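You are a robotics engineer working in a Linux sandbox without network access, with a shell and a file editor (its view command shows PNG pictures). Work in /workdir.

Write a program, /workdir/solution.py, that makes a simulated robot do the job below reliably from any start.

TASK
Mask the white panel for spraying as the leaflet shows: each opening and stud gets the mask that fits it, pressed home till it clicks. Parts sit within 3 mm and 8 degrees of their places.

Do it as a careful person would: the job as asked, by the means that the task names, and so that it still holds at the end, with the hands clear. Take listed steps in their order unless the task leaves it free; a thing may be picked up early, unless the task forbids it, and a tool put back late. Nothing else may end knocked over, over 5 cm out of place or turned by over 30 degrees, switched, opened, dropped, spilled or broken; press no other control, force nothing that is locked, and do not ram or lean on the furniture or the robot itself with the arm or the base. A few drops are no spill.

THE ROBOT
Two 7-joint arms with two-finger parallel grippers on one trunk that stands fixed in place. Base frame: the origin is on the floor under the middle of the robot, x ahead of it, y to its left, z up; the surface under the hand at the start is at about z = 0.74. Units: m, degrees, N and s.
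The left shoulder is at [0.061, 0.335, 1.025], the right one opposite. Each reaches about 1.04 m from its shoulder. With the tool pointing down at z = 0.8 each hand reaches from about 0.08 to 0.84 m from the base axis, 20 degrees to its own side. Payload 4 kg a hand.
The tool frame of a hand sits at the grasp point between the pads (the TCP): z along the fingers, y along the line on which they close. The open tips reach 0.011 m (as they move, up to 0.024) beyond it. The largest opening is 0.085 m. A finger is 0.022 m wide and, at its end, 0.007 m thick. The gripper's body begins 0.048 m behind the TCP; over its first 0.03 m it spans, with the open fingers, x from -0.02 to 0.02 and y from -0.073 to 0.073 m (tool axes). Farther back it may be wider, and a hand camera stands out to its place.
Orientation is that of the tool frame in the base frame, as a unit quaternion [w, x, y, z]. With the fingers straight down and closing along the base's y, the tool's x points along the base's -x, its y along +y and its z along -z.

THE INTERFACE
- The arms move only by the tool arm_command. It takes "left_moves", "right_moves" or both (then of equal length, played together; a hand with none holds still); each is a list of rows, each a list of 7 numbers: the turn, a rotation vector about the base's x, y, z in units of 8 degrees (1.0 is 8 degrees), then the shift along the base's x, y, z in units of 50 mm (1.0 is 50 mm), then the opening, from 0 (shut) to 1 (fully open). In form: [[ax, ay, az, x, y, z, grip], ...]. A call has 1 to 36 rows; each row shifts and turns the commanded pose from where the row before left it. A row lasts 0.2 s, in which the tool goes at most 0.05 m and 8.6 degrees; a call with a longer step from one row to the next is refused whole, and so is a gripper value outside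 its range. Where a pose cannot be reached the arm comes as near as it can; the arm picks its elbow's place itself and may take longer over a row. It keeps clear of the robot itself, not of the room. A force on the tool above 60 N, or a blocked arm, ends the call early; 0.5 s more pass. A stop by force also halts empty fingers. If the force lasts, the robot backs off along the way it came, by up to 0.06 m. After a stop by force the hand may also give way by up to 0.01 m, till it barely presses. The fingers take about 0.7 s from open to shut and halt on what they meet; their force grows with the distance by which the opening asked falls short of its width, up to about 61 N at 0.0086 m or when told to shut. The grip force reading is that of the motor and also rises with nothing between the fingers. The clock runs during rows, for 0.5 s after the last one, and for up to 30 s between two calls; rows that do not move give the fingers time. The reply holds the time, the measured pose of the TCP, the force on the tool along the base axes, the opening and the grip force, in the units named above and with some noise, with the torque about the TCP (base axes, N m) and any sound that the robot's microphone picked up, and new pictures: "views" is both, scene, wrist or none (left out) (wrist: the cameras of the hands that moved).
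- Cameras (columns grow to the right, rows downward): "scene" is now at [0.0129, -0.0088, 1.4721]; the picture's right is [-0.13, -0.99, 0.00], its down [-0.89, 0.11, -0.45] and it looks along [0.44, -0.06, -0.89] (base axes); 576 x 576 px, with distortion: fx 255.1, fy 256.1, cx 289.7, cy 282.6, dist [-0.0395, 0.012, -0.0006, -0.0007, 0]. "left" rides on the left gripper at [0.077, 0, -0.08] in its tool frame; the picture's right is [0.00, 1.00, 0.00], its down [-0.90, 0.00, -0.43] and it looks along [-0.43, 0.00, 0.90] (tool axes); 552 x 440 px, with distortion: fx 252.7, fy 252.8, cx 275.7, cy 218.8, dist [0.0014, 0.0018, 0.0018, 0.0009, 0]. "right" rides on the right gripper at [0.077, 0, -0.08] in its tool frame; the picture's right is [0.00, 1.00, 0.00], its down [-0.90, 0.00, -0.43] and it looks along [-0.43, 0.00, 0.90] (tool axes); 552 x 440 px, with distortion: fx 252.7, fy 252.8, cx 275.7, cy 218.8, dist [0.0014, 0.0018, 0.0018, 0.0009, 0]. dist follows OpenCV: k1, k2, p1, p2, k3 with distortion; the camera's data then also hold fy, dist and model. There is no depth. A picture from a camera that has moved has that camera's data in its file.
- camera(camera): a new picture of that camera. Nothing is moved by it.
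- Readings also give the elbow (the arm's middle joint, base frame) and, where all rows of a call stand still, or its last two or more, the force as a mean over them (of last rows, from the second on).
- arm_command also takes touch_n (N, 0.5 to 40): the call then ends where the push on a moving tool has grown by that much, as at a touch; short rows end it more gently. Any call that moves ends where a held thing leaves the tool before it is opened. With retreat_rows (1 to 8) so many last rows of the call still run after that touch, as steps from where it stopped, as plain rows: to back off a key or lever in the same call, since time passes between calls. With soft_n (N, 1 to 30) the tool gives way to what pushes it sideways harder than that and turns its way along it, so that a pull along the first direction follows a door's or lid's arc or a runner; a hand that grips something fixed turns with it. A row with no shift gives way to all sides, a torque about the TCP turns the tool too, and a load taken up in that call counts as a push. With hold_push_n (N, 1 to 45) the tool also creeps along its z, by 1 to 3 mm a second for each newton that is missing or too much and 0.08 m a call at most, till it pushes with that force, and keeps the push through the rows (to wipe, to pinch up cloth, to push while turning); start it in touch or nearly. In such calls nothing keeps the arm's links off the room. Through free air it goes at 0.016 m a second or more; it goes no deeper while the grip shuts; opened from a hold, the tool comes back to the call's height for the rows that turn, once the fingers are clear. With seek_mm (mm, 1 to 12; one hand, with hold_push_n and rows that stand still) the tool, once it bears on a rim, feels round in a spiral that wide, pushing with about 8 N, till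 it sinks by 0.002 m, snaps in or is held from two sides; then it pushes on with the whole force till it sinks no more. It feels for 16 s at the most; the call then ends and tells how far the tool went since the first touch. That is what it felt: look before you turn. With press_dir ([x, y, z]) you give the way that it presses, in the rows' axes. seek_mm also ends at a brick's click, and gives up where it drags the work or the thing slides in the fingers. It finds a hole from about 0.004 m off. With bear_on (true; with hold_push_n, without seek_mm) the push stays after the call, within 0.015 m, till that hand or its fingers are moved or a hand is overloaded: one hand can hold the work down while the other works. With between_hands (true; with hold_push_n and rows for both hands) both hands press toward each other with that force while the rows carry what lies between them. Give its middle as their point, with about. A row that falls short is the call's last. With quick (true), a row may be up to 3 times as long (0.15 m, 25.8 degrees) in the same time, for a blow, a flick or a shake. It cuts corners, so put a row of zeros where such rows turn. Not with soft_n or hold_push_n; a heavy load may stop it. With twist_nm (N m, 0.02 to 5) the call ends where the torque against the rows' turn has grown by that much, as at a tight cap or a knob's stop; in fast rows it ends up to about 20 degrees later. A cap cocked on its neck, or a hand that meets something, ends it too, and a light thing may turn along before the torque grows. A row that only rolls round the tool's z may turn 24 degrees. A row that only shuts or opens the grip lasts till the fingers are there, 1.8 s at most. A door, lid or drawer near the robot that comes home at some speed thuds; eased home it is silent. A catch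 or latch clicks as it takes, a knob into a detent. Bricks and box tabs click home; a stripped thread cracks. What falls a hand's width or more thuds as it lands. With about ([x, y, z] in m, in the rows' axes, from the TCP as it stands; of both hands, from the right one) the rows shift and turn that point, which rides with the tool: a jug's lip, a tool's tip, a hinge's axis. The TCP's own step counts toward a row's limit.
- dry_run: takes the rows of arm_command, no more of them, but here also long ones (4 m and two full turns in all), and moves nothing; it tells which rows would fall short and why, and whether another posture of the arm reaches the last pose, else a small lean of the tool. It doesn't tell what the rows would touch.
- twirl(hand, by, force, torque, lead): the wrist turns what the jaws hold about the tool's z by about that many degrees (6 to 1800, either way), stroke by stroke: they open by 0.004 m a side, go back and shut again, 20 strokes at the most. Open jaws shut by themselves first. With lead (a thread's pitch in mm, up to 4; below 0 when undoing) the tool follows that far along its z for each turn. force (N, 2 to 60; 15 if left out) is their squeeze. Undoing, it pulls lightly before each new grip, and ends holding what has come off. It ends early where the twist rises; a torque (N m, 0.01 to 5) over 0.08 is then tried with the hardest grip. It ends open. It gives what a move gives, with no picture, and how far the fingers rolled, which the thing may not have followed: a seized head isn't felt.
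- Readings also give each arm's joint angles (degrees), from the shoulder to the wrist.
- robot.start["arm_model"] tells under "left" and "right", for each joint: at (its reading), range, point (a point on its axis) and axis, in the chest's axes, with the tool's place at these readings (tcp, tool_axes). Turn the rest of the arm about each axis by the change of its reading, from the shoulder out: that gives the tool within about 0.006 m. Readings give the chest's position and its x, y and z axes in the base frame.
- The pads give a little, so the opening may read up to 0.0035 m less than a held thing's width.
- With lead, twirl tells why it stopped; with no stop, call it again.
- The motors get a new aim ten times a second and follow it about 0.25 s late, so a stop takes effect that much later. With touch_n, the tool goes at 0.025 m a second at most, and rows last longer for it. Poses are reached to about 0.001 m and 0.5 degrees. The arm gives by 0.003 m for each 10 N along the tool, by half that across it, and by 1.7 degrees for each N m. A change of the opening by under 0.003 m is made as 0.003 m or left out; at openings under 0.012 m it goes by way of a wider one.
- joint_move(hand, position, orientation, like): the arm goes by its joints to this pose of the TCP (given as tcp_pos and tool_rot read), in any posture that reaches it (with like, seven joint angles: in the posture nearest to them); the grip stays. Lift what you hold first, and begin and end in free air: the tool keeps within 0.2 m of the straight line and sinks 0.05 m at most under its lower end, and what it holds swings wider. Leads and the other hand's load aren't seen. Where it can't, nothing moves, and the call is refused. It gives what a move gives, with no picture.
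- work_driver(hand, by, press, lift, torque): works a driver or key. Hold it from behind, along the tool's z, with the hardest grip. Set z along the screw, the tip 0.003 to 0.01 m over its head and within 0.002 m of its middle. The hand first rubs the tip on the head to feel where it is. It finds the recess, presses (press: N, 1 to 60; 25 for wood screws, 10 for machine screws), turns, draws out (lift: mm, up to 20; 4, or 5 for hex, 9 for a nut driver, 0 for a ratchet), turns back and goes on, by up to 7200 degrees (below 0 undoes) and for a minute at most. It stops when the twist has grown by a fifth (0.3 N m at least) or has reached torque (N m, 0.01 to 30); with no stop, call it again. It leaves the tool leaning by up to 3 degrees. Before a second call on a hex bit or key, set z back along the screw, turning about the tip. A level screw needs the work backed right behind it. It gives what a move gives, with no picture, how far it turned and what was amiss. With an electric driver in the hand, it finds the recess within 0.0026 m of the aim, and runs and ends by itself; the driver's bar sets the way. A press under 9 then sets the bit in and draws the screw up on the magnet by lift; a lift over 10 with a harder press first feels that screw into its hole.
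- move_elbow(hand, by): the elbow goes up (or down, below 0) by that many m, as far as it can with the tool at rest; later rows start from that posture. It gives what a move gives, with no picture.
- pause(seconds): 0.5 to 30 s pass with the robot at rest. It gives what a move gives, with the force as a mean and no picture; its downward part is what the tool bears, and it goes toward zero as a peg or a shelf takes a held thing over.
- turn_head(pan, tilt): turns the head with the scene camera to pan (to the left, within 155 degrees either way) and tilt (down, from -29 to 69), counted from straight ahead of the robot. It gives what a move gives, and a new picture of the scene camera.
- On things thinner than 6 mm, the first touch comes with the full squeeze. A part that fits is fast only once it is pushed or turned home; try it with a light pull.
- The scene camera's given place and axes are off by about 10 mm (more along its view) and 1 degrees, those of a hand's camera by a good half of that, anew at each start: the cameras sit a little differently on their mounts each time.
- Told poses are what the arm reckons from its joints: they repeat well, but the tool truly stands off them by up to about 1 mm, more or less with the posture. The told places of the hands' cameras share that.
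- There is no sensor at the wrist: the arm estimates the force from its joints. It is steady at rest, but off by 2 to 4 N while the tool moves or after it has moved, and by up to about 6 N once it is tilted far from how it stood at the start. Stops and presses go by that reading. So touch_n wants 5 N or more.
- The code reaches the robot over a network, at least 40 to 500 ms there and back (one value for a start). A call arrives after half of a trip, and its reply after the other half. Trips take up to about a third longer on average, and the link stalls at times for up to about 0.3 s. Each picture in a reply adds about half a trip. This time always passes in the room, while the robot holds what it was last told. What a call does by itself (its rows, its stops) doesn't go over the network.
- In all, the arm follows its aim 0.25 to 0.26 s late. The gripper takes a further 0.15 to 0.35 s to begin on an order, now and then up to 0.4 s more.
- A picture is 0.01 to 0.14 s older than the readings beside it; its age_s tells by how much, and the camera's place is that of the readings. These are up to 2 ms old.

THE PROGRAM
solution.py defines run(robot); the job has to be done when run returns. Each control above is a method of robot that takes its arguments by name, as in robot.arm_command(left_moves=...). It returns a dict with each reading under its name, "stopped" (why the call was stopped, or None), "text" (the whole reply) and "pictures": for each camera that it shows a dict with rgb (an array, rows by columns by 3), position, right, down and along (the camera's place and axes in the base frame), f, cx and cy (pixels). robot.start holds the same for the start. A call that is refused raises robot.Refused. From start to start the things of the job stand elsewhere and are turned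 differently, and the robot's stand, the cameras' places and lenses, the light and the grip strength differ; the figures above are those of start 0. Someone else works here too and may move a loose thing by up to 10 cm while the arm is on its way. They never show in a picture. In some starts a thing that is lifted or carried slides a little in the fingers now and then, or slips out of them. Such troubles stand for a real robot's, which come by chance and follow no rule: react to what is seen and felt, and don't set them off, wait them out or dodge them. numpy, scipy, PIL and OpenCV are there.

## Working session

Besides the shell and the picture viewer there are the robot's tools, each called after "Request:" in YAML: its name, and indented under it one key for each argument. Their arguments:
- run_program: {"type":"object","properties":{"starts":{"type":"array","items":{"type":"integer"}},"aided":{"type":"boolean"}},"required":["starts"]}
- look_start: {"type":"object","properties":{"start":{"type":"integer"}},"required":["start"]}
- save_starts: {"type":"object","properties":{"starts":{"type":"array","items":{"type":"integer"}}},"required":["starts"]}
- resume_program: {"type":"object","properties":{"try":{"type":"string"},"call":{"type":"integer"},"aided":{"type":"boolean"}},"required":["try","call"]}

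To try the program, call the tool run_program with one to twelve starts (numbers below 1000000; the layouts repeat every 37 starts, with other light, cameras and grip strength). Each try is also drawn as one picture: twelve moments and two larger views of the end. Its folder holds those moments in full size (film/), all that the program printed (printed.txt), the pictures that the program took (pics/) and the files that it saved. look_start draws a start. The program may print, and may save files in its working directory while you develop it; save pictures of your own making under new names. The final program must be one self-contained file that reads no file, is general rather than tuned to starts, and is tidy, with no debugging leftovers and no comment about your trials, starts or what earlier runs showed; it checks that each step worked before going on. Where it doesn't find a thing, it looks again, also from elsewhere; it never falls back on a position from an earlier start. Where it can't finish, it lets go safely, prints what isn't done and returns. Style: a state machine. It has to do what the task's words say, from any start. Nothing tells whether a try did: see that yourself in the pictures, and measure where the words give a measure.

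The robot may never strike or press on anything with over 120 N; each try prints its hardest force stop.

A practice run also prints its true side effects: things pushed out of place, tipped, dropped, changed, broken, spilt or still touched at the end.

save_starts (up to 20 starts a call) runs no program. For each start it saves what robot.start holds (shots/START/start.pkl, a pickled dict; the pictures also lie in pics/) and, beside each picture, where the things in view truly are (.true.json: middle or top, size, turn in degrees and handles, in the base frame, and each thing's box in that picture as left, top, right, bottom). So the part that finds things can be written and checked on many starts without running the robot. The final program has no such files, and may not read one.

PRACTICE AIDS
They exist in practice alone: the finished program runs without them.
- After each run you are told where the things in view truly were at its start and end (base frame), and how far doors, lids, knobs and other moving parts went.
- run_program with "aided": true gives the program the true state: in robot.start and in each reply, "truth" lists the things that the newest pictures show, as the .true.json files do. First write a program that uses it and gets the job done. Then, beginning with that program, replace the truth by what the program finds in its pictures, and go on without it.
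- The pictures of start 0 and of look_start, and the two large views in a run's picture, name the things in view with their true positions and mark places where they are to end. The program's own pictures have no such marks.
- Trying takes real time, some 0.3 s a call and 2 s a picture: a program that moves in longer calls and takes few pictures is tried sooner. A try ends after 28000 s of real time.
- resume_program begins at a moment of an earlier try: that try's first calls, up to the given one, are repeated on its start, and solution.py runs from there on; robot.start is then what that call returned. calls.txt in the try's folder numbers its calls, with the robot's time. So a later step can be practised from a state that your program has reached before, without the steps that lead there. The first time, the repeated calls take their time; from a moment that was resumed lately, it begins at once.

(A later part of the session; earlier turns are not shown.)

```bash
cd /workdir; cat src/i_* 
```

```text
# ---------------------------------------------------------------- planning: grips, seatings, meetings, viewpoints

STANDOFF = 65 * MM
HOVER = 42 * MM
STEEPEST_SEATING = 36
MEETING_COST, SETTING_DOWN_COST = 1.0, 8.0
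# The gap between a pad and the mask, the gap between a finger and other things (both in mm), and their cost.
MARGINS = ((4, 3, 0), (2.5, 2, 0.8), (1.5, 1, 2.5))

Pick = namedtuple('Pick', 'cost hand mask grip tool opening')
Seating = namedtuple('Seating', 'cost index place')
Meeting = namedtuple('Meeting', 'cost place grip tool')


class Grip:
    """A way to hold a mask: the tool's pose in the mask's frame, the width held, and the width to be passed.

    With sink, the tool goes that much deeper than this pose, so that its tips brush the ground.
    """

    def __init__(self, tool, width, passage, cost, sink=0.0):
        self.tool, self.width, self.passage, self.cost, self.sink = tool, width, passage, cost, sink


def extremes(local, margin):
    """The outermost points between the pads, grown by a margin; points are given from the middle of the tips."""
    between = (abs(local[..., 0]) < PAD_HALF_WIDTH + margin) & (local[..., 2] < margin)
    return np.where(between, local[..., 1], 1).min(-1), np.where(between, local[..., 1], -1).max(-1)


def axial_grip(kind, R, level, offset, depth, cost):
    """The grip in which a level of the mask's axis lies offset from the pads' middle and depth behind their tips."""
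    local = (kind.outline - Z * level * MM) @ R + np.array([offset, 0, -depth]) * MM
    width, passage = (2 * extremes(local, margin)[1] for margin in (0, 3 * MM))
    return Grip(pose(R, Z * level * MM - R @ (offset * MM, 0, tip_depth(width) - depth * MM)), width, passage, cost)


@lru_cache(None)
def handle_grips(kind):
    """Grips from above the handle, with which a mask can be pressed home."""
    grips = []
    for twist, pitch, lowest in itertools.product(kind.twists, range(-30, 31, 10), (6.5, 9, 11.5, 14)):
        depth = (18 - lowest - 11 * abs(np.sin(np.radians(pitch)))) / np.cos(np.radians(pitch))
        cost = (pitch / 22) ** 2 + ((lowest - (10 if kind is CAP else 6.5)) / 7) ** 2 + twist / 200
        if depth > 0:
            grips.append(axial_grip(kind, turn(Z, twist) @ turn(Y, pitch) @ FINGERS_DOWN, 18, 0, depth, cost))
    return grips


@lru_cache(None)
def foot_grips(kind):
    """Grips across the flange, or a cap's open end, that leave the handle to the other hand."""
    grips = []
    for twist, pitch, (depth, cost) in itertools.product(kind.twists, range(-180, 180, 10),
                                                         ((7.5, 0), (4.5, 0.2), (2.8, 1.2))):
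        R = turn(Z, twist) @ turn(Y, pitch) @ FINGERS_DOWN
        if abs(pitch) >= 60:
            offset = 6.5 * np.sign(pitch) * (abs(pitch) < 170)
            grips.append(axial_grip(kind, R, 3.5 if kind is CAP else 1.5, offset, depth, cost))
    return grips


def pinches(mask):
    """Grips from above at any angle to the mask.

    The good ones meet it at two opposite spots well inside the pads; with the others the closing fingers turn it.
    """
    kind, grips = mask.kind, []
    tips = level_grid(np.arange(-10, 11, 2.5) * MM, [0], 0) + Z * np.arange(-10, 6, 1.5)[:, None] * MM
    tips = tips.reshape(-1, 3)
    around_middle = (abs(tips[:, 0]) < 6 * MM) & (tips[:, 2] > 1.5 * MM)
    for yaw, pitch, roll in itertools.product(range(0, 180, 10), range(-36, 37, 12), (0, -10, 10)):
        R = mask.pose[:3, :3].T @ turn(Z, yaw) @ FINGERS_DOWN @ turn(Y, pitch) @ turn(X, roll)
        local = (kind.outline - kind.middle) @ R - tips[:, None]
        (low, high), (outer_low, outer_high), passed = (extremes(local, margin * MM) for margin in (-1.5, 1.5, 3))
        inside_pads = (low - outer_low < MM) & (outer_high - high < MM) & (high - low > 8 * MM)
        for i in np.nonzero(inside_pads | around_middle)[0]:
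            width, centre = high[i] - low[i], (high[i] + low[i]) / 2
            cost = 5 + abs(tips[i, 0]) / (4 * MM) + width / 0.01 if around_middle[i] else np.inf
            if inside_pads[i]:
                inside = local[i, (abs(local[i, :, 0]) < PAD_HALF_WIDTH) & (local[i, :, 2] < 0)]
                a, b = (inside[abs(inside[:, 1] - side[i]) < 0.6 * MM][:, ::2] for side in (low, high))
                skew = np.linalg.norm(a[:, None] - b, axis=-1).min() / width
                if skew < 0.36:
                    bite = min(-a[:, 1].min(), -b[:, 1].min())
                    depth = min(-inside[half * (inside[:, 1] - centre) >= 0, 2].min() for half in (1, -1))
                    cost = 7 * skew + 2 * max(0, 1 - bite / (4 * MM)) + 8 * max(0, 1 - depth / (8 * MM))
                    cost += abs(tips[i, 0]) / (12 * MM) + width / 0.04
            if np.isfinite(cost):
                passage = 2 * max(passed[1][i] - centre, centre - passed[0][i])
                tool = pose(R, kind.middle + R @ (tips[i] + (0, centre, -tip_depth(width))))
                grips += [Grip(tool @ pose(turn(Z, half)), width, passage, cost) for half in (0, 180)]
    return grips


def skims(mask, level):
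    """Grips from end to end on what little of a mask stands out of a pocket whose rim is at this level."""
    points = carry(mask.pose, mask.kind.outline)
    proud = points[points[:, 2] > level + MM]
    if mask.middle[2] > level or len(proud) < 4 or abs(mask.axis[2]) > 0.5:
        return []
    R = axes(-Z, np.cross(mask.axis, Z))
    low, high = (proud @ R).min(0), (proud @ R).max(0)
    width, (x, y, _) = high[1] - low[1], R @ (low + high) / 2
    tool = inverse(mask.pose) @ pose(R, (x, y, level + 2 * MM + tip_depth(width)))
    return [Grip(tool @ pose(turn(Z, half)), width, width + 2 * MM, 2, 2.6 * MM) for half in (0, 180)]


def sighting_pose(target, direction, distance, side, aim=6):
    """The tool pose whose camera sees the target from a direction, with the camera on one side of the hand."""
    R = axes(-unit(direction), side) @ turn(Y, aim)
    return pose(R, target + distance * unit(direction) - R @ CAMERA_SEAT)


def first_good(options, good):
    """The cheapest of the options that passes a costly test; each begins with its cost."""
    finite = sorted((option for option in options if np.isfinite(option[0])), key=lambda option: option[0])
    return next(filter(good, finite), None)


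def clears(relief, T, opening, margin, backs=(0,)):
    """Whether a hand keeps margin mm from the relief, at T and drawn back from there by so many mm."""
    fingers, body = hand_skin(opening)
    return all(relief.room(carry(backed(T, back * MM), fingers), margin) > 1.2 * MM
               and relief.room(carry(backed(T, back * MM), body), margin + 4) > 3 * MM for back in backs)


class Planner:
    """Chooses poses for one kind of mask, with the bench as it stands."""

    def __init__(self, rig, kind):
        self.rig, self.bench, self.kind = rig, rig.bench, kind
        self.seatings, self.sequels = {}, {}

    def seating(self, hand, held):
        """The best free place for a mask that sits at this pose in the hand."""
        tool = inverse(held)
        fingers = carry(tool, hand_skin(0.012)[0])
        if angle(tool[:3, 2], -Z) > STEEPEST_SEATING or not 3.5 * MM < fingers[:, 2].min() < 18 * MM:
            return None
        width = np.ptp(carry(held, self.kind.pieces[-1])[:, 1])
        options = []
        for index, roll in itertools.product(self.bench.free_places(self.kind), self.kind.rolls):
            place = self.bench.place(self.kind, index) @ roll
            T = place @ tool
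            awkward = angle(T[:3, 0] * (1, 1, 0), turn(Z, 35 * hand.side) @ -X) / 120
            options.append(Seating(hand.strain(T) + hand.strain(shifted(T, 0.055 * Z)) + awkward, index, place))
        return first_good(options, lambda way: clears(self.bench.relief(), way.place @ tool, width + RELEASE, 2))

    def seating_with(self, hand, grip):
        if (hand, grip) not in self.seatings:
            self.seatings[hand, grip] = self.seating(hand, inverse(grip.tool))
        return self.seatings[hand, grip]

    @staticmethod
    def fit_together(relative, width, grip, least=2.2 * MM):
        """Whether a taker at this pose in the giver's frame can come, and the giver can go, without their touching."""
        wide = grip.passage + RELEASE
        for giver_back, giver_opening, taker_back, taker_opening in (
                (0, width, 0, grip.width), (0, width, 0, wide), (0, width + RELEASE, 0, grip.width),
                (0, width, 0.02, wide), (0.015, width + RELEASE, 0, grip.width)):
            T, boxes = shifted(backed(relative, taker_back), Z * giver_back), hand_boxes(giver_opening)
            fingers, body = hand_skin(taker_opening)
            if box_distance(carry(T, fingers), boxes) < least or box_distance(carry(T, body), boxes) < 3 * least:
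                return False
        return True

    def meeting(self, giver, held, width):
        """Where the other hand best takes a mask over by its handle."""
        kind, taker = self.kind, self.rig.other(giver)
        if angle(held[:3, 2], -Z) < 55 or abs(held[1, 2]) > 0.3:
            return None
        options = [(grip.cost + self.seating_with(taker, grip).cost, grip, roll @ grip.tool)
                   for grip in handle_grips(kind) if self.seating_with(taker, grip)
                   for roll in kind.rolls[::6 if kind.round else 1]]
        best = None
        for cost, grip, tool in sorted(options, key=lambda option: option[0]):
            if best and best.cost < cost + 0.3:
                break
            if self.fit_together(held @ tool, width, grip):
                found = self.meeting_place(giver, inverse(held), tool)
                if found and (best is None or cost + found[0] < best.cost):
                    best = Meeting(cost + found[0], found[1], grip, tool)
        return best

    def meeting_place(self, giver, giving, taking):
        """A pose for the mask, low over the bench, at which both hands can hold it."""
        taker = self.rig.other(giver)
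        between = unit(giving[:3, 2] - taking[:3, 2])
        down = giving[:3, 2] + taking[:3, 2] - 0.05 * giving[:3, 0]
        own = axes(between, down)
        options = []
        for yaw, lean, height in itertools.product((0, -25, 25), (0, -25, 25), (0.1, 0.14, 0.19)):
            R = turn(Z, yaw) @ turn(Y, lean) @ axes(-giver.side * Y, -Z) @ own.T
            place = pose(R, self.bench.point(-0.1, 0, height))
            strain = giver.strain(place @ giving) + taker.strain(place @ taking)
            options.append((strain + (abs(yaw) + abs(lean)) / 100 + (height - 0.1) * 8, place))
        skin = np.vstack(hand_skin(0.04))[::3]

        def clear(option):
            return all(self.bench.headroom(carry(option[1] @ T, skin)) > 0
                       and np.isfinite(hand.strain(backed(option[1] @ T, STANDOFF)))
                       for hand, T in ((giver, giving), (taker, taking)))

        return first_good(options, clear)

    def sequel(self, hand, grip):
        """The cost of getting a mask to its place once it is held like this."""
        if (hand, grip) not in self.sequels:
            if grip in handle_grips(self.kind):
                way, extra = self.seating_with(hand, grip), 0
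            else:
                way, extra = self.meeting(hand, inverse(grip.tool), grip.width), MEETING_COST
            self.sequels[hand, grip] = way.cost + extra if way else SETTING_DOWN_COST
        return self.sequels[hand, grip]

    def opening_for(self, mask, grip, tool):
        """The widest opening with which the fingers fit in around a mask, after its cost."""
        relief = self.bench.relief([mask])
        swept = level_grid(np.linspace(-9, 9, 5) * MM, np.linspace(-0.5, 0.5, 9) * grip.width, tip_depth(grip.width))
        if relief.room(carry(tool, swept), 0) > 0 and clears(relief, tool, grip.width, 0):
            for beside, margin, cost in MARGINS:
                opening = grip.passage + 2 * beside * MM
                if opening <= FULL_OPENING and clears(relief, tool, opening, margin, (0, 12, 30, 65)):
                    return cost, opening
        return np.inf, None

    def pick(self, masks, failures, only_to_move=False):
        """The cheapest way to take up one of the masks, for its place or only to move it elsewhere."""
        best = Pick(SETTING_DOWN_COST + 12 * only_to_move, *[None] * 5)
        for mask in masks:
            for cost, hand, grip, tool in self.reachable(mask, failures, only_to_move):
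                if cost >= best.cost:
                    break
                if cost + self.sequels.get((hand, grip), 0) < best.cost:
                    tightness, opening = self.opening_for(mask, grip, tool)
                    cost += tightness
                    if cost < best.cost:
                        cost += hand.strain(tool) + hand.strain(backed(tool, STANDOFF))
                    if cost < best.cost and not only_to_move:
                        cost += self.sequel(hand, grip)
                    if cost < best.cost:
                        best = Pick(cost, hand, mask, grip, tool, opening)
        return best if best.hand else None

    def reachable(self, mask, failures, only_to_move):
        """Grips on a mask that are worth a closer look, the cheapest first; those like failed ones cost more."""
        kind = mask.kind
        if only_to_move:
            grips, frames = pinches(mask) + skims(mask, self.bench.ground.at(mask.middle)), mask.pose[None]
        else:
            grips = handle_grips(kind) + foot_grips(kind)
            frames = kind.squared(mask.pose, np.cross(Z, mask.axis)) @ np.array(kind.rolls)
        tools = frames[:, None] @ np.array([grip.tool for grip in grips]).reshape(-1, 4, 4)
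        leans = np.degrees(np.arccos(np.clip(-tools[..., 2, 2], -1, 1)))
        costs = np.array([grip.cost for grip in grips]) + (leans / 30) ** 2 + 3 * abs(tools[..., 2, 1])
        corners = np.array([finger_corners(grip.passage + 3 * MM) for grip in grips]).reshape(-1, 16, 3)
        corners = corners @ tools[..., :3, :3].swapaxes(-1, -2) + tools[..., None, :3, 3]
        free = (leans < 47) & (corners[..., 2] > self.bench.relief([mask]).at(corners)).all(-1)
        options = []
        for hand in self.rig.hands:
            stretch = np.linalg.norm(tools[..., :3, 3] - WRIST_TO_TCP * tools[..., :3, 2] - hand.shoulder, axis=-1)
            total = costs + max(0, -hand.side * mask.middle[1] - 0.05) / 0.08
            for failed in failures:
                if failed.hand is hand and norm(failed.mask.middle - mask.middle) < 0.02:
                    total = total + 2 * (np.einsum('...ij,ij', tools[..., :3, :3], failed.tool[:3, :3]) > 2.85)
            within = free & (stretch < LONGEST_REACH) & (hand.side * mask.middle[1] > -0.22)
            options += [(total[i, j], hand, grips[j], tools[i, j]) for i, j in np.argwhere(within)]
        return sorted(options, key=lambda option: option[0])

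    def backdrop(self, eye, target):
        """How much things of the mask's own colour stand behind it, as seen from the eye."""
        half = (self.kind.boxes[..., :2].max() + 4 * MM) / norm(target - eye)
        return sum(max(0, 1 - np.radians(angle(thing.middle - eye, target - eye))
                       / (half + thing.kind.radius / norm(thing.middle - eye)))
                   for thing in self.bench.things() if thing.kind.colour == self.kind.colour)

    def watching_pose(self, seater, tool, target, earlier):
        """Where the other hand's camera sees a mask that hovers at the target, unlike from the earlier eyes."""
        hand = self.rig.other(seater)
        options = []
        stands = itertools.product(range(-15, 121, 15), (22, 30, 38, 48), (0.17, 0.21, 0.26))
        for azimuth, elevation, distance in stands:
            direction = turn(Z, -azimuth * hand.side) @ turn(Y, elevation) @ -X
            askew = abs(min(angle(direction * (1, 1, 0), sign * tool[:3, 1]) for sign in (1, -1)) - 25)
            askew += 4 * max(0, askew - 25) * (self.kind is not CAP or direction @ tool[:3, 0] > 0)
            cost = abs(elevation - 26) / 15 + (distance - 0.17) / 0.06 + askew / 40
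            cost += 5 * self.backdrop(target + distance * direction, target)
            cost += 3 * sum(angle(direction, eye - target) < 20 for eye in earlier)
            for roll in (0, -45, 45, -90, 90):
                T = sighting_pose(target, direction, distance, turn(direction, roll) @ Z)
                options.append((cost + abs(roll) / 150 + hand.strain(T), T, direction))
        skin, boxes = hand.skin(), hand_boxes(seater.opening)

        def good(option):
            _, T, direction = option
            return (self.bench.headroom(carry(T, skin)) > 0
                    and all(self.rig.apart(hand, T, seater, shifted(tool, -Z * drop)) > 0.035 for drop in (0, 0.05))
                    and np.isinf(first_hit(carry(inverse(tool), target), (direction @ tool[:3, :3])[None], boxes)[0]))

        best = first_good(options, good)


def survey_pose(bench, hand, target, eye, yaw):
    """The easiest pose from which a hand's camera looks at the target about as from the eye."""
    back, skin = unit((hand.shoulder - target) * (1, 1, 0)), hand.skin()
    options = []
    for pull, twist, aim in itertools.product((0, 0.04, 0.08, 0.12, 0.17, 0.23), (0, 15, -15, 30, -30), (6, 17, -6)):
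        side = turn(Z, (yaw + twist) * hand.side) @ -X
        T = sighting_pose(target, eye + pull * back - target, norm(eye - target), side, aim)
        options.append((hand.strain(T) + pull / 0.05 + abs(twist) / 30 + abs(aim - 6) / 19, T))
    best = first_good(options, lambda option: bench.headroom(carry(option[1], skin)) > 0)
    return best[1] if best else hand.park


def resting_place(bench, hand):
    """The tool pose for laying the held mask on a bare spot of the table that both hands reach."""
    relief, held = bench.relief(), hand.load.pose
    spots = carry(bench.foot, level_grid(np.arange(-0.16, -0.1, 0.01), np.arange(-0.2, 0.21, 0.01), 0))
    spots = spots.reshape(-1, 3)
    crowding = sum(relief.at(spots, widen) > TABLE_Z + MM for widen in (22, 30, 40))
    costs = 2 * crowding + np.linalg.norm(spots - bench.point(-0.125, 0), axis=1) * 4 + abs(spots[:, 1]) * 4
    fingers, outline = hand_skin(hand.opening)[0], carry(held, hand.load.kind.outline)
    options = []
    for pitch, yaw in itertools.product(range(-45, 46, 5), range(0, 360, 30)):
        R = turn(Z, yaw) @ FINGERS_DOWN @ turn(Y, pitch)
        axis = R @ held[:3, 2]
        lowest = (outline @ R[2]).min()
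        fall = max(0, lowest - (fingers @ R[2]).min() + 1.5 * MM)
        cost = 4 * abs(axis[2]) + abs(pitch) / 60 + fall / (3 * MM) + 0.5 * abs(axis[1])
        for i in np.argsort(costs)[:12:3]:
            T = pose(R, spots[i] - (R @ hand.load.middle) * (1, 1, 0) + Z * (fall - lowest))
            options.append((cost + costs[i] + hand.strain(T), T))
    best = first_good(options, lambda option: clears(relief, shifted(option[1], MM * Z), hand.opening + RELEASE, 3))


def pressing_pose(rig, mask, index):
    """A hand, and the pose in which its shut finger tips bear on the top of a mask that is home."""
    top, relief = carry(rig.bench.place(mask.kind, index), Z * mask.kind.top), rig.bench.relief([mask])
    options = []
    for hand, yaw, pitch in itertools.product(rig.hands, range(0, 360, 15), range(-30, 31, 10)):
        R = turn(Z, yaw) @ FINGERS_DOWN @ turn(Y, pitch)
        T = pose(R, top - R @ (np.sign(pitch) * PAD_HALF_WIDTH, 0, tip_depth(0)))
        options.append((hand.strain(T) + hand.strain(shifted(T, 30 * MM * Z)) + (pitch / 15) ** 2, hand, T))
    best = first_good(options, lambda option: clears(relief, shifted(option[2], 2 * MM * Z), 0, 2))
    if best is None:
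        raise Setback('the %s is out of reach' % mask.kind.name)
    return best[1:]
```

```bash
cd /workdir; cat src/j_*; cat dev/pocket.py dev/trace.py 
```

```text
# ---------------------------------------------------------------- the job

# Looks at the bench: the target (x, y) and the eye (x, y, z) from the panel's foot, and the hand's yaw.
# They are given for the left hand and mirrored for the right one.
OVERVIEW = ((-0.05, 0.17), (-0.21, 0.17, 0.39), 5)
OVER_PANEL = ((0.024, -0.013), (-0.07, 0.04, 0.21), 45)
ROUND_TRIP = (((-0.1, 0.17), (-0.14, 0.2, 0.31), 10), ((0.14, 0.27), (0, 0.27, 0.36), 20),
              ((0.02, 0.18), (0.03, 0.28, 0.31), 90), ((-0.04, 0.15), (0.03, 0.2, 0.31), 160), OVER_PANEL)
CLOSER_LOOKS = (((-0.1, 0.38), (-0.15, 0.33, 0.26), 30), ((0.17, 0.37), (0.07, 0.36, 0.28), 60),
                ((0.09, 0.07), (0.08, 0.17, 0.25), 90), ((0.09, 0.03), (0.04, 0.06, 0.25), 30),
                ((-0.13, 0.05), (-0.17, 0.09, 0.22), 20))
PATIENCE = 20


class State(Enum):
    LOCATE = auto()
    SURVEY = auto()
    CHOOSE = auto()
    PICK = auto()
    DISPATCH = auto()
    HAND_OVER = auto()
    SEAT = auto()
    PRESS = auto()
    SET_DOWN = auto()
    RECOVER = auto()
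    INSPECT = auto()
    GIVE_UP = auto()
    FINISH = auto()
    DONE = auto()


class Job:
    """The state machine. Each state is a method that returns the next state."""

    def __init__(self, robot):
        self.bench = Bench()
        self.rig = Rig(robot, self.bench)
        self.troubles = (Setback, robot.Refused, ValueError, cv2.error)
        self.planner = self.chosen = self.unpressed = None
        self.only_to_move = self.calibrated = False
        self.failures, self.watched_from = [], []
        self.detours = self.tries_in_hand = self.vain_presses = 0

    def run(self):
        state = State.LOCATE
        while state is not State.DONE:
            try:
                state = getattr(self, state.name.lower())()
            except self.troubles as trouble:
                print('%s: %s' % (state.name.lower().replace('_', ' '), trouble))
                self.detours += 1
                state = {State.GIVE_UP: State.FINISH, State.FINISH: State.DONE}.get(state, State.RECOVER)
            if self.detours > PATIENCE and state not in (State.FINISH, State.DONE):
                state = State.GIVE_UP
        for kind in KINDS:
            if self.bench.free_places(kind):
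                print('not done: %d x %s' % (len(self.bench.free_places(kind)), kind.name))

    @property
    def carrier(self):
        return next((hand for hand in self.rig.hands if hand.load is not None), None)

    @property
    def next_kind(self):
        return next((kind for kind in KINDS if self.bench.free_places(kind)), None)

    # -- looking

    def tour(self, stations):
        """Views from the stations by both hands, in turn over the panel, and from a little aside after a setback."""
        rig, bench, views = self.rig, self.bench, []
        aside = 0.02 * min(self.detours, 1) * turn(Z, 137 * self.detours) @ X
        for (tx, ty), (x, y, z), yaw in stations:
            for lookers in [rig.hands] if y > 0.15 else [[hand] for hand in rig.hands]:
                goals = {hand: hand.park for hand in rig.hands}
                for hand in lookers:
                    hand.grip = FULL_OPENING
                    eye = bench.point(x, y * hand.side, z) + aside
                    goals[hand] = survey_pose(bench, hand, bench.point(tx, ty * hand.side), eye, yaw)
                rig.travel(goals)
                views += [rig.look(hand) for hand in lookers]
        return views

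    def take_stock(self, views):
        """Finds the loose masks in the views; if any are missing, it takes closer looks round the bench."""
        bench = self.bench
        for stations in ((), CLOSER_LOOKS):
            views = views + self.tour(stations)
            for view in views:
                bench.register(view)
                view.doubt = 0.8 * MM
            bench.set_up(bench.panel, bench.find_leaflet(views))
            bench.seated = {key: mask for key, mask in bench.seated.items() if self.in_place(views, mask)}
            bench.find_masks(views)
            if len(bench.loose) == sum(len(bench.free_places(kind)) for kind in KINDS):
                break

    def locate(self):
        """Finds the panel, calibrates the cameras on it, and takes stock of the masks."""
        rig, bench = self.rig, self.bench
        x, y = ((0.6, 0.17), (0.7, 0.3), (0.5, 0.3))[self.detours % 3]
        for hand in rig.hands:
            hand.grip = FULL_OPENING
        rig.travel({hand: sighting_pose(np.array([x, y * hand.side, TABLE_Z]), (-0.42, 0, 1), 0.42,
                                        turn(Z, 5 * hand.side) @ -X) for hand in rig.hands})
        views = [rig.look(hand) for hand in rig.hands]
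        score, panel = max(map(spot_panel, views), key=lambda found: found[0])
        if score < 0.55:
            raise Setback('the panel is not in sight')
        bench.set_up(panel)
        views += self.tour(ROUND_TRIP)
        panel, useful = calibrate(views, panel, rig.hands)
        if any(sum(view.hand is hand for view in useful) < 2 for hand in rig.hands):
            raise Setback('too few pictures show the panel')
        balance(useful, panel)
        bench.set_up(panel)
        self.calibrated = True
        self.take_stock(views)
        return State.CHOOSE

    def survey(self):
        self.take_stock(self.tour((OVERVIEW,) + ROUND_TRIP))
        return State.CHOOSE

    def measure_load(self, hand, views, sideways):
        """Finds how the mask sits between the fingers; returns its pose as the views show it, and the sightings.

        It may have slid or swung on the pads, but along the closing line it is good to sideways.
        """
        load, kind = hand.load, as_held(hand.load.kind, hand.opening)
        guess = Mask(kind, hand.pose @ load.pose)
        sightings = self.bench.sightings(views, kind, guess.middle, kind.radius + 12 * MM)
        pivot = pose(p=Z * (tip_depth(hand.opening) - 6 * MM))
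        best, enough = Mask(kind, guess.pose, 0), len(sightings) >= (2 if self.tries_in_hand < 3 else 1)
        for pitch, slide, doubt in ((0, 0, 2), (0, 0, 8), (0, 6, 8), (20, 0, 8), (-20, 0, 8), (40, 3, 8), (-40, 3, 8)):
            if enough and best.score < (0.9 if (pitch, slide) == (0, 0) else 0.78):
                start = hand.pose @ pivot @ pose(turn(Y, pitch), Z * slide * MM) @ inverse(pivot) @ load.pose
                weights = spread(hand.pose[:3, :3], (5 * MM, sideways, 5 * MM), (1, doubt, 1))
                fit = align(kind, start, sightings, None, weights)
                if fit.score > best.score + 0.015 + angle(fit.axis, guess.axis) / 500:
                    best = fit
        if best.score < 0.6:
            raise Setback("the %s doesn't show between the fingers" % kind.name)
        load.pose = kind.squared(inverse(hand.pose) @ best.pose, Y)
        return Mask(kind, hand.pose @ load.pose, best.score), sightings

    def in_place(self, views, mask):
        """Whether the views show a mask where it is thought to sit."""
        sightings = self.bench.sightings(views, mask.kind, mask.middle, mask.kind.radius + 8 * MM, mask)
        if not sightings:
            return False
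        seen = align(mask.kind, mask.pose, sightings, None, spread(np.eye(3), (MM, MM, 4 * MM), 2))
        offset = (seen.pose - mask.pose)[:3, 3]
        return seen.score > 0.5 and norm(offset[:2]) < 3 * MM and offset[2] < 3 * MM

    # -- getting a mask

    def choose(self):
        """Decides which mask comes next and how to take it up."""
        kind, bench = self.next_kind, self.bench
        if kind is None:
            return State.INSPECT
        masks = [mask for mask in bench.loose if mask.kind is kind]
        if not masks:
            raise Setback('no %s in sight' % kind.name)
        for mask, index in itertools.product(masks, bench.free_places(kind)):
            offset = mask.pose[:3, 3] - bench.place(kind, index)[:3, 3]
            if norm(offset[:2]) < 3 * MM and offset[2] < 9 * MM and angle(mask.axis, Z) < 12 and self.vain_presses < 2:
                self.unpressed = (mask, index)
                return State.PRESS
        neighbours = [other for other in bench.loose
                      if any(0 < norm(other.middle - mask.middle) < 0.06 for mask in masks)]
        self.planner = Planner(self.rig, kind)
        for candidates, self.only_to_move in ((masks, False), (masks, True), (neighbours, True)):
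            self.chosen = self.planner.pick(candidates, self.failures, self.only_to_move)
            if self.chosen:
                return State.PICK
        raise Setback('no room for the fingers round the %s' % kind.name)

    def look_closely(self, hand, mask):
        """Finds a lying mask anew with the hand that stands over it; returns the view, and the mask as it was."""
        bench, kind, before = self.bench, mask.kind, Mask(mask.kind, mask.pose)
        view = self.rig.look(hand)
        bench.register(view)
        view.doubt = 0.2 * MM
        sightings = bench.sightings([view], kind, mask.middle, kind.radius + 12 * MM, mask)
        tilt = 0.1 if mask.flat else 3
        seen = sightings and align(kind, mask.pose, sightings, bench.floor, spread(np.eye(3), 4 * MM, (tilt, tilt, 15)))
        if not seen or seen.score < 0.7:
            raise Setback('the %s is not where it was' % kind.name)
        mask.pose = seen.pose
        mask.hollow += hollowness(mask, sightings) if kind is CAP else 0
        return view, before

    def pick(self):
        """Checks from close by that the mask lies where it did, takes it and lifts it."""
        rig, bench = self.rig, self.bench
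        _, hand, mask, grip, tool, opening = self.chosen
        kind, idle = mask.kind, rig.other(hand)
        self.failures.append(self.chosen)
        hand.grip = opening
        rig.travel({hand: backed(tool, STANDOFF), idle: idle.park})
        view, before = self.look_closely(hand, mask)
        shift, tools = mask.middle - before.middle, [mask.pose @ inverse(before.pose) @ tool]
        if gap(mask.pose, before.pose)[1] < 4:
            tools.append(shifted(tool, shift))
        options = [(*self.planner.opening_for(mask, grip, T), T) for T in tools]
        tightness, opening, tool = min(options, key=lambda option: option[0])
        wrong_end = mask.hollow < 0
        if wrong_end:
            mask.turn_over()
        if wrong_end and not self.only_to_move or norm(shift) > 6 * MM or np.isinf(tightness + hand.strain(tool)):
            self.failures.pop()
            self.detours += 1
            return State.CHOOSE
        as_told = view.told @ hand.mount_error @ inverse(view.camera)
        hand.grip = opening
        rig.feel_in(hand, backed(as_told @ tool, -grip.sink))
        rig.set_grip(hand, grip.width - 3.5 * MM if grip.sink else carrying_grip(kind))
        if not hand.grips_something() or hand.opening > grip.passage + 3 * MM:
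            rig.set_grip(hand, opening)
            raise Setback('the fingers missed the %s' % kind.name)
        if self.only_to_move and kind is not CAP and not grip.sink:
            # The full squeeze can shoot a mask out of a shallow pinch.
            rig.set_grip(hand, hand.opening - 3 * MM)
        bench.loose.remove(mask)
        mask.pose = kind.squared(inverse(hand.pose) @ as_told @ mask.pose, Y)
        hand.load, self.watched_from, self.tries_in_hand, self.vain_presses = mask, [], 0, 0
        if not rig.glide(hand, shifted(hand.pose, 25 * MM * Z), 8 * MM) or not hand.grips_something():
            raise Setback('the %s slipped as it was lifted' % kind.name)
        self.failures.pop()
        return State.DISPATCH

    def dispatch(self):
        """Sends the held mask to its place, to the other hand, or to a better spot on the table."""
        hand = self.carrier
        self.tries_in_hand += 1
        if not self.only_to_move and self.tries_in_hand <= 4:
            if self.planner.seating(hand, hand.load.pose):
                return State.SEAT
            if self.planner.meeting(hand, hand.load.pose, hand.opening):
                return State.HAND_OVER
        return State.SET_DOWN

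    def hand_over(self):
        """The other hand takes the mask by its handle."""
        rig, giver = self.rig, self.carrier
        taker, mask, kind = rig.other(giver), giver.load, giver.load.kind
        meeting = self.planner.meeting(giver, mask.pose, giver.opening)
        taker.grip = meeting.grip.passage + RELEASE
        rig.travel({giver: meeting.place @ inverse(mask.pose), taker: backed(meeting.place @ meeting.tool, STANDOFF)})
        views = [rig.look(giver), rig.look(taker)]
        views[0].doubt, views[1].doubt = 0.6 * MM, 1.8 * MM
        seen, sightings = self.measure_load(giver, views, 0.1 * MM)
        views[0].doubt, views[1].doubt = 1.5 * MM, 0.2 * MM
        seen = align(seen.kind, seen.pose, sightings, None, spread(np.eye(3), 2 * MM, 0.1), (2, 1, 0.5))
        goal = seen.pose @ meeting.tool
        shift, degrees = gap(backed(goal, STANDOFF), taker.pose)
        if (shift > 0.025 or degrees > 15 or np.isinf(taker.strain(goal))
                or not self.planner.fit_together(mask.pose @ meeting.tool, giver.opening, meeting.grip, 1.2 * MM)):
            return State.DISPATCH
        rig.feel_in(taker, goal)
        rig.set_grip(taker, carrying_grip(kind))
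        misfit = abs(taker.opening + MM - meeting.grip.width)
        if not taker.grips_something() or misfit > (5 if kind is CAP else 3.5) * MM:
            rig.let_go(taker, -STANDOFF * taker.pose[:3, 2])
            raise Setback('the second hand missed the %s' % kind.name)
        mask.pose = kind.squared(inverse(taker.pose) @ seen.pose, Y)
        taker.load, self.tries_in_hand = mask, 0
        rig.let_go(giver, -STANDOFF * giver.pose[:3, 2])
        if not taker.grips_something():
            raise Setback('the %s slipped between the hands' % kind.name)
        return State.DISPATCH

    def set_down(self):
        """Lays the held mask on a bare spot, from where it can be taken up in a better way."""
        rig, hand = self.rig, self.carrier
        mask, idle = hand.load, rig.other(hand)
        self.detours += 1
        tool = resting_place(self.bench, hand)
        if tool is None:
            raise Setback('no bare spot for the %s' % mask.kind.name)
        rig.travel({hand: shifted(tool, 20 * MM * Z), idle: idle.park})
        rig.glide(hand, tool, 4 * MM, touch_n=6)
        held = hand.pose @ mask.pose
        R = mask.kind.laid_flat(held[:3, :3])
        lying = pose(R, carry(held, mask.kind.middle) - R @ mask.kind.middle)
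        rig.let_go(hand, 40 * MM * Z)
        mask.pose, mask.flat = shifted(lying, -Z * resting(mask.kind, lying, self.bench.floor)[0]), True
        self.bench.loose.append(mask)
        return State.CHOOSE

    # -- putting it in

    def seat(self):
        """Lines the mask up over its place by both cameras and presses it home."""
        rig, bench, hand = self.rig, self.bench, self.carrier
        watcher, mask, kind = rig.other(hand), hand.load, hand.load.kind
< truncated lines 301-312 >
...nch.register(view, [Mask(kind, hover)]) > 25 else 1.2) * MM
        seen, _ = self.measure_load(hand, views, MM)
        if norm(seen.pose[:3, 3] - hover[:3, 3]) > 6 * MM or angle(seen.axis, Z) > 8:
            self.watched_from.pop()
            return State.DISPATCH
        home = place @ inverse(mask.pose)
        depth = STUD.top if kind is CAP else -kind.foot
        rig.settle(hand, shifted(home, Z * (depth + 18 * MM)))
        rig.settle(hand, shifted(home, Z * (depth + 2.5 * MM)))
        clicked, entered = rig.press_down(hand, home, depth - 3.5 * MM, dab=kind is CAP)
        if not hand.grips_something():
            raise Setback('the %s slipped at its place' % kind.name)
        if not entered:
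            rig.glide(hand, shifted(hand.pose, 20 * MM * Z), 8 * MM)
            if kind is CAP:
                mask.hollow = min(mask.hollow, 1.5) - 1
                if mask.hollow < 0:
                    mask.turn_over()
            raise Setback("the %s didn't go in" % kind.name)
        rig.let_go(hand, 45 * MM * Z)
        mask.pose = shifted(place, Z * MM * (not clicked))
        view = rig.look(watcher)
        view.local, view.doubt = views[1].local, 0.3 * MM
        if not self.in_place([view], mask):
            raise Setback("the %s doesn't show at its place" % kind.name)
        if clicked:
            bench.seated[kind, index] = mask
            self.failures, self.detours, self.vain_presses = [], 0, 0
        else:
            bench.loose.append(mask)
        return State.CHOOSE

    def press(self):
        """Presses a mask that stands in its place home with the shut fingers; one that is home already won't click."""
        rig, bench = self.rig, self.bench
        mask, index = self.unpressed
        hand, home = pressing_pose(rig, mask, index)
        idle = rig.other(hand)
        hand.grip = 0
        rig.travel({hand: shifted(home, 30 * MM * Z), idle: idle.park})
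        rig.settle(hand, shifted(home, 12 * MM * Z))
        clicked, _ = rig.press_down(hand, home, np.inf)
        is_home = clicked or abs(hand.pose[2, 3] - home[2, 3]) < 0.7 * MM
        rig.glide(hand, shifted(hand.pose, 30 * MM * Z))
        self.vain_presses = 0 if is_home else self.vain_presses + 1
        if not is_home:
            raise Setback("the %s doesn't click home" % mask.kind.name)
        bench.loose.remove(mask)
        mask.pose = bench.place(mask.kind, index)
        bench.seated[mask.kind, index] = mask
        return State.CHOOSE

    # -- mishaps and the end

    def recover(self):
        """Gets the hands clear, then goes on with what is still held, or looks again."""
        rig = self.rig
        rig.play({hand: [] for hand in rig.hands})
        for hand in rig.hands:
            if not hand.grips_something():
                hand.load = None
        rig.travel({hand: shifted(hand.pose, Z * max(0, -self.bench.headroom(carry(hand.pose, hand.skin()))))
                    for hand in rig.hands})
        return State.DISPATCH if self.carrier else State.SURVEY if self.calibrated else State.LOCATE

    def inspect(self):
        """Looks the panel over, from more sides if in doubt; a mask that isn't at its place is dealt with again."""
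        views = []
        for stations in ([OVER_PANEL], ROUND_TRIP):
            for view in self.tour(stations):
                self.bench.register(view)
                view.doubt = 0.5 * MM
                views.append(view)
            if all(self.in_place(views, mask) for mask in self.bench.seated.values()):
                return State.FINISH
        raise Setback('a mask is not at its place')

    def give_up(self):
        if self.carrier:
            self.set_down()
        return State.FINISH

    def finish(self):
        if self.carrier:
            hand = self.carrier
            self.rig.glide(hand, pose(hand.pose[:3, :3], self.bench.point(-0.15, 0.1 * hand.side, 0.15)))
            self.rig.glide(hand, shifted(hand.pose, -0.15 * Z), 5 * MM, touch_n=6)
            self.rig.let_go(hand, 0.1 * Z)
        self.rig.travel({hand: hand.park for hand in self.rig.hands})
        return State.DONE


def run(robot):
    Job(robot).run()


# ================= DEV: pocket practice =================
rng = np.random.default_rng(SEED if 'SEED' in globals() else 1)
class PocketJob(Job):
    rounds = 0
    KIND = KINDS[5]
    @property
    def next_kind(self): return self.KIND
    def choose(self):
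        b = self.bench
        if self.rounds >= ROUNDS: return State.FINISH
        centre = b.point(0.045, 0.225, 0.01)
        masks = sorted((m for m in b.loose if m.kind is self.KIND), key=lambda m: norm(m.middle - centre))
        inside = norm(masks[0].middle - centre) < 0.035
        self.planner = Planner(self.rig, self.KIND); self.detours = 0
        if inside:
            self.rounds += 1; self.to_pocket = False
            print('ROUND', self.rounds, rel(masks[0].middle), masks[0].axis)
            for self.only_to_move in (False, True):
                self.chosen = self.planner.pick(masks[:1], self.failures, self.only_to_move)
                if self.chosen: break
            else:
                print('NO ROOM'); return State.SURVEY
            print('   sink', self.chosen.grip.sink, 'move', self.only_to_move)
            self.only_to_move = True if self.only_to_move else False
            return State.PICK
        self.failures = []; self.to_pocket = True; self.only_to_move = False
        m = min(masks, key=lambda m: norm(m.middle - b.point(-0.125, 0.03)))
        self.rig.hands, keep = self.rig.hands, self.rig.hands
        best = None
        for cost, hand, grip, tool in self.planner.reachable(m, [], False):
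            if hand.name == 'left' and angle(tool[:3, 2], -Z) < 12 and grip in foot_grips(self.KIND) and np.isfinite(hand.strain(tool)):
                t, o = self.planner.opening_for(m, grip, tool)
                if np.isfinite(t): best = Pick(cost, hand, m, grip, tool, o); break
        self.chosen = best
        return State.PICK if best else State.FINISH
    def dispatch(self):
        if not self.to_pocket:
            print('   LIFTED', self.carrier.opening / MM, self.carrier.squeeze); self.failures = []
            return State.SET_DOWN
        rig, b, hand = self.rig, self.bench, self.carrier
        m = hand.load
        for _ in range(200):
            yaw = rng.choice([90, -90]) + rng.uniform(-1, 1) ** 3 * 50
            now = hand.pose @ m.pose
            R = turn(Z, yaw - np.degrees(np.arctan2(now[1, 2], now[0, 2]))) @ hand.pose[:3, :3]
            p = b.point(0.045 + rng.uniform(-0.008, 0.008), 0.225 + rng.uniform(-0.017, 0.017), 0.0235)
            T = pose(R, p - R @ m.middle)
            pts = carry(inverse(b.foot) @ T @ m.pose, m.kind.outline)
            if np.isfinite(hand.strain(T)) and clears(b.relief(), T, 0.024, 1) and (abs(pts[:, :2] - (0.045, 0.225)) < (0.015, 0.029)).all(): break
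        rig.travel({hand: T})
        rig.let_go(hand, 40 * MM * Z)
        return State.SURVEY
    def survey(self):
        return Job.survey(self)
ROUNDS = 6
def run(robot):
    t0 = time.time()
    try: PocketJob(dev_wrap(robot)).run()
    finally:
        dev_flush(); open('log.txt', 'w').write('\n'.join(LOG) + '\n')
        builtins.print('\n'.join(l[:150] for l in LOG if not l.startswith(('not done', '    reg', '    fit', '    found'))))


# ================= DEV TRACE =================
import time, pickle
np.set_printoptions(precision=1, suppress=True, linewidth=200)
NAME = {'window mask': 0, 'slot mask': 1, 'large masking plug': 2, 'medium masking plug': 3, 'masking cap': 4, 'small masking plug': 5}
JOINTS = []
LOG = []
import builtins
def print(*a): LOG.append(' '.join(map(str, a)))
class Dev:
    t = 0; truth = []; n = 0; calls = 0; job = None; pics = 0; state = ''
def dev_wrap(robot):
    for nm in ('arm_command', 'camera', 'joint_move', 'move_elbow'):
        def mk(f, nm):
            def g(**k):
                r = f(**k); Dev.calls += 1
                Dev.t = r.get('time', Dev.t)
                if r.get('truth'): Dev.truth = r['truth']['things'] if isinstance(r['truth'], dict) else r['truth']
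                if 'left_tcp_pos' in r: JOINTS.append((Dev.calls, Dev.state, {k: r[k] for k in r if k.startswith(('left_', 'right_'))}))
                if nm == 'joint_move': print('    JOINT_MOVE', k['hand'])
                if r.get('stopped'): print('    stopped:', str(r['stopped'])[:150])
                for l in r['text'].splitlines():
                    if l.startswith('heard') and 'snap' not in l: print('    ', l[:100])
                    elif nm == 'arm_command' and not l.startswith(('left_', 'right_', 'time', 'chest', 'head', 'heard', 'stopped', 'left joints', 'right joints', 'stops so')) and l.strip() and not r.get('stopped'): print('    text:', l[:160])
                return r
            return g
        setattr(Dev, nm, staticmethod(mk(getattr(robot, nm), nm)))
    Dev.start = robot.start; Dev.Refused = robot.Refused
    return Dev
def rel(p): return (carry(inverse(Dev.job.bench.foot), p) / MM).round().astype(int)
def terr(m):
    c = [o for o in Dev.truth if NAME.get(o['name']) == [k.name for k in KINDS].index(m.kind.name)]
    if not c: return ''
    o = min(c, key=lambda o: norm(m.middle - o['centre']))
    return 'terr %s %.0f' % ((m.middle - o['centre']) / MM, angle(m.axis, Z) - o['tilt'])
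def dev_zoom(v, centre, half, s):
    u = np.round(v.project(centre) - half).astype(int)
    im = cv2.warpAffine(v.rgb[..., ::-1].copy(), np.array([[s, 0, (0.5 - u[0]) * s - 0.5], [0, s, (0.5 - u[1]) * s - 0.5]], float), (240, 240), flags=cv2.INTER_CUBIC)
    return im, u
TILES = []
def dev_overlay(m, S, tag):
    for s in S:
        half = max(8, int(s.scale * (m.kind.radius + 0.012))); z = 240 / half / 2
        im, u = dev_zoom(s.view, m.middle, half, z)
        for p in m.kind.pieces:
            uv = (s.view.project(carry(m.pose, p)) - u + 0.5) * z - 0.5
            cv2.polylines(im, [cv2.convexHull(np.round(uv * 8).astype(np.int32))], True, (255, 255, 255), 1, cv2.LINE_AA, 3)
        pts, _ = crossings(s.share, grown(s.known, -1))
        for q in ((pts + s.corner - u + 0.5) * z - 0.5): cv2.circle(im, tuple(np.round(q).astype(int)), 0, (255, 255, 0), -1)
        cv2.putText(im, '%d %s %.2f' % (Dev.calls, tag, m.score), (2, 12), 0, 0.45, (0, 0, 255))
        TILES.append(im)
def dev_flush():
    for k in range(0, len(TILES), 35):
        t = TILES[k:k + 35]; t = t + [np.zeros((240, 240, 3), np.uint8)] * (-len(t) % 7)
        cv2.imwrite('fits%d.png' % (k // 35), np.vstack([np.hstack(t[i:i + 7]) for i in range(0, len(t), 7)]))
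    pickle.dump(JOINTS, open('joints.pkl', 'wb'))
    pickle.dump(RECORDS, open('records.pkl', 'wb'))
RECORDS = []
def dump_view(v): return dict(rgb=v.rgb, told=v.told, focal=v.focal, centre=v.centre, dist=v.dist, tool=v.tool, grippers=v.grippers, hand=v.hand.name, mount=v.hand.mount_error, white=v.hand.white, local=v.local, doubt=v.doubt)
def dump_bench(b): return dict(panel=b.panel, leaflet=b.leaflets[-1], loose=[(KINDS.index(m.kind), m.pose, m.flat) for m in b.loose], seated=[(KINDS.index(k), i, m.pose) for (k, i), m in b.seated.items()], clutter=b.clutter)
_read = Hand.read
def hread(self, reply):
    _read(self, reply); self.force = np.array(reply[self.name + '_contact_force'])
Hand.read = hread
_look = Rig.look
def look(self, hand):
    v = _look(self, hand); Dev.views.append(v); return v
Rig.look = look
_align = align
def align(kind, T, sightings, floor=None, weights=LOOSE, reaches=(4, 4, 3, 2, 1.5, 1, 0.7, 0.5, 0.5)):
    m = _align(kind, T, sightings, floor, weights, reaches)
    if Dev.state not in ('locate', 'survey') and len(reaches) == 9:
        g = Mask(kind, T)
        if Dev.state != 'inspect' or m.score < 0.7:
            print('    fit %.2f d %s %.1fdeg %s' % (m.score, (m.middle - g.middle) / MM, angle(m.axis, g.axis), terr(m))); dev_overlay(m, sightings, Dev.state)
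    return m
_bending = Hand.bending
def bending(self, goal):
    if goal[1] == 35: print('    UNFLIP', self.name, self.joints.round())
    return _bending(self, goal)
Hand.bending = bending
_holl = hollowness
def hollowness(cap, S):
    e = _holl(cap, S)
    if Dev.state not in ('locate', 'survey'): print('    hollow %.2f' % e)
    return e
_reg = Bench.register
def reg(self, view, held=()):
    n = _reg(self, view, held)
    if Dev.state in ('pick', 'seat'): print('    reg %d %s' % (n, small_step(view.local) / MM))
    return n
Bench.register = reg
_press = Rig.press_down
def press_down(self, hand, home, rim, dab=False):
    log = []; g = self.push; f0 = hand.force
    def push(h, F, *a, **k):
        g(h, F, *a, **k); r = self.clicked; f = h.force - f0; d = (h.pose - home)[:3, 3] / MM
        log.append('%s%d:%.1f[%.1f,%.1f] %.0f(%.0f,%.0f) o%.1f%s' % ('S' * bool(k), F, d[2], d[0], d[1], f[2], f[0], f[1], h.opening / MM, '*' * r)); return r
    self.push = push
    try: r = _press(self, hand, home, rim, dab)
    finally: del self.push
    print('    press', ' | '.join(log))
    return r
Rig.press_down = press_down
def traced(name):
    f = getattr(Job, name)
    def g(self):
        Dev.state = name; Dev.job = self; Dev.views = []
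        c = self.carrier
        rec = dict(state=name, call=Dev.calls, move=self.only_to_move, bench=self.bench.panel is not None and dump_bench(self.bench), load=c and (c.name, KINDS.index(c.load.kind), c.load.pose.copy()))
        if name == 'pick':
            p = self.chosen; R = p.grip.tool[:3, :3]; rec['mask'] = (KINDS.index(p.mask.kind), p.mask.pose.copy(), p.mask.flat)
            print('[%d %.0fs] PICK %s %s tilt %.0f %s cost %.1f lean %.0f pitch %.0f w %.0f gap %.1f%s' % (Dev.calls, Dev.t, p.mask.kind.colour, rel(p.mask.middle), angle(p.mask.axis, Z), p.hand.name, p.cost, angle(p.tool[:3, 2], -Z), angle(R[:, 2], -Z), p.grip.width / MM, (p.opening - p.grip.passage) / 2 / MM, ' MOVE' * self.only_to_move), 'hollow %.2f' % p.mask.hollow if p.mask.kind is CAP else '')
        elif name not in ('choose', 'dispatch'):
            print('[%d %.0fs] %s' % (Dev.calls, Dev.t, name.upper()), '%s open %.1f pitch %.0f' % (c.name, c.opening / MM, angle(c.load.axis, -Z)) if c else '')
        try: r = f(self)
        finally:
            rec['views'] = [dump_view(v) for v in Dev.views]; rec['truth'] = Dev.truth
            if Dev.views: RECORDS.append(rec)
        if name in ('locate', 'survey'): print('    found', ' '.join('%s%.2f' % (m.kind.colour[0], m.score) for m in self.bench.loose), 'panel', self.bench.panel[:2, 3] / MM)
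        return r
    setattr(Job, name, g)
for st in State:
    if st is not State.DONE: traced(st.name.lower())
def run(robot):
    t0 = time.time()
    try: Job(dev_wrap(robot)).run()
    finally:
        dev_flush(); print('END calls %d sim %.0f real %.0f seated %d' % (Dev.calls, Dev.t, time.time() - t0, len(Dev.job.bench.seated)))
        open('log.txt', 'w').write('\n'.join(LOG) + '\n'); builtins.print('\n'.join(l for l in LOG if l.startswith(('not done', 'END'))))
```

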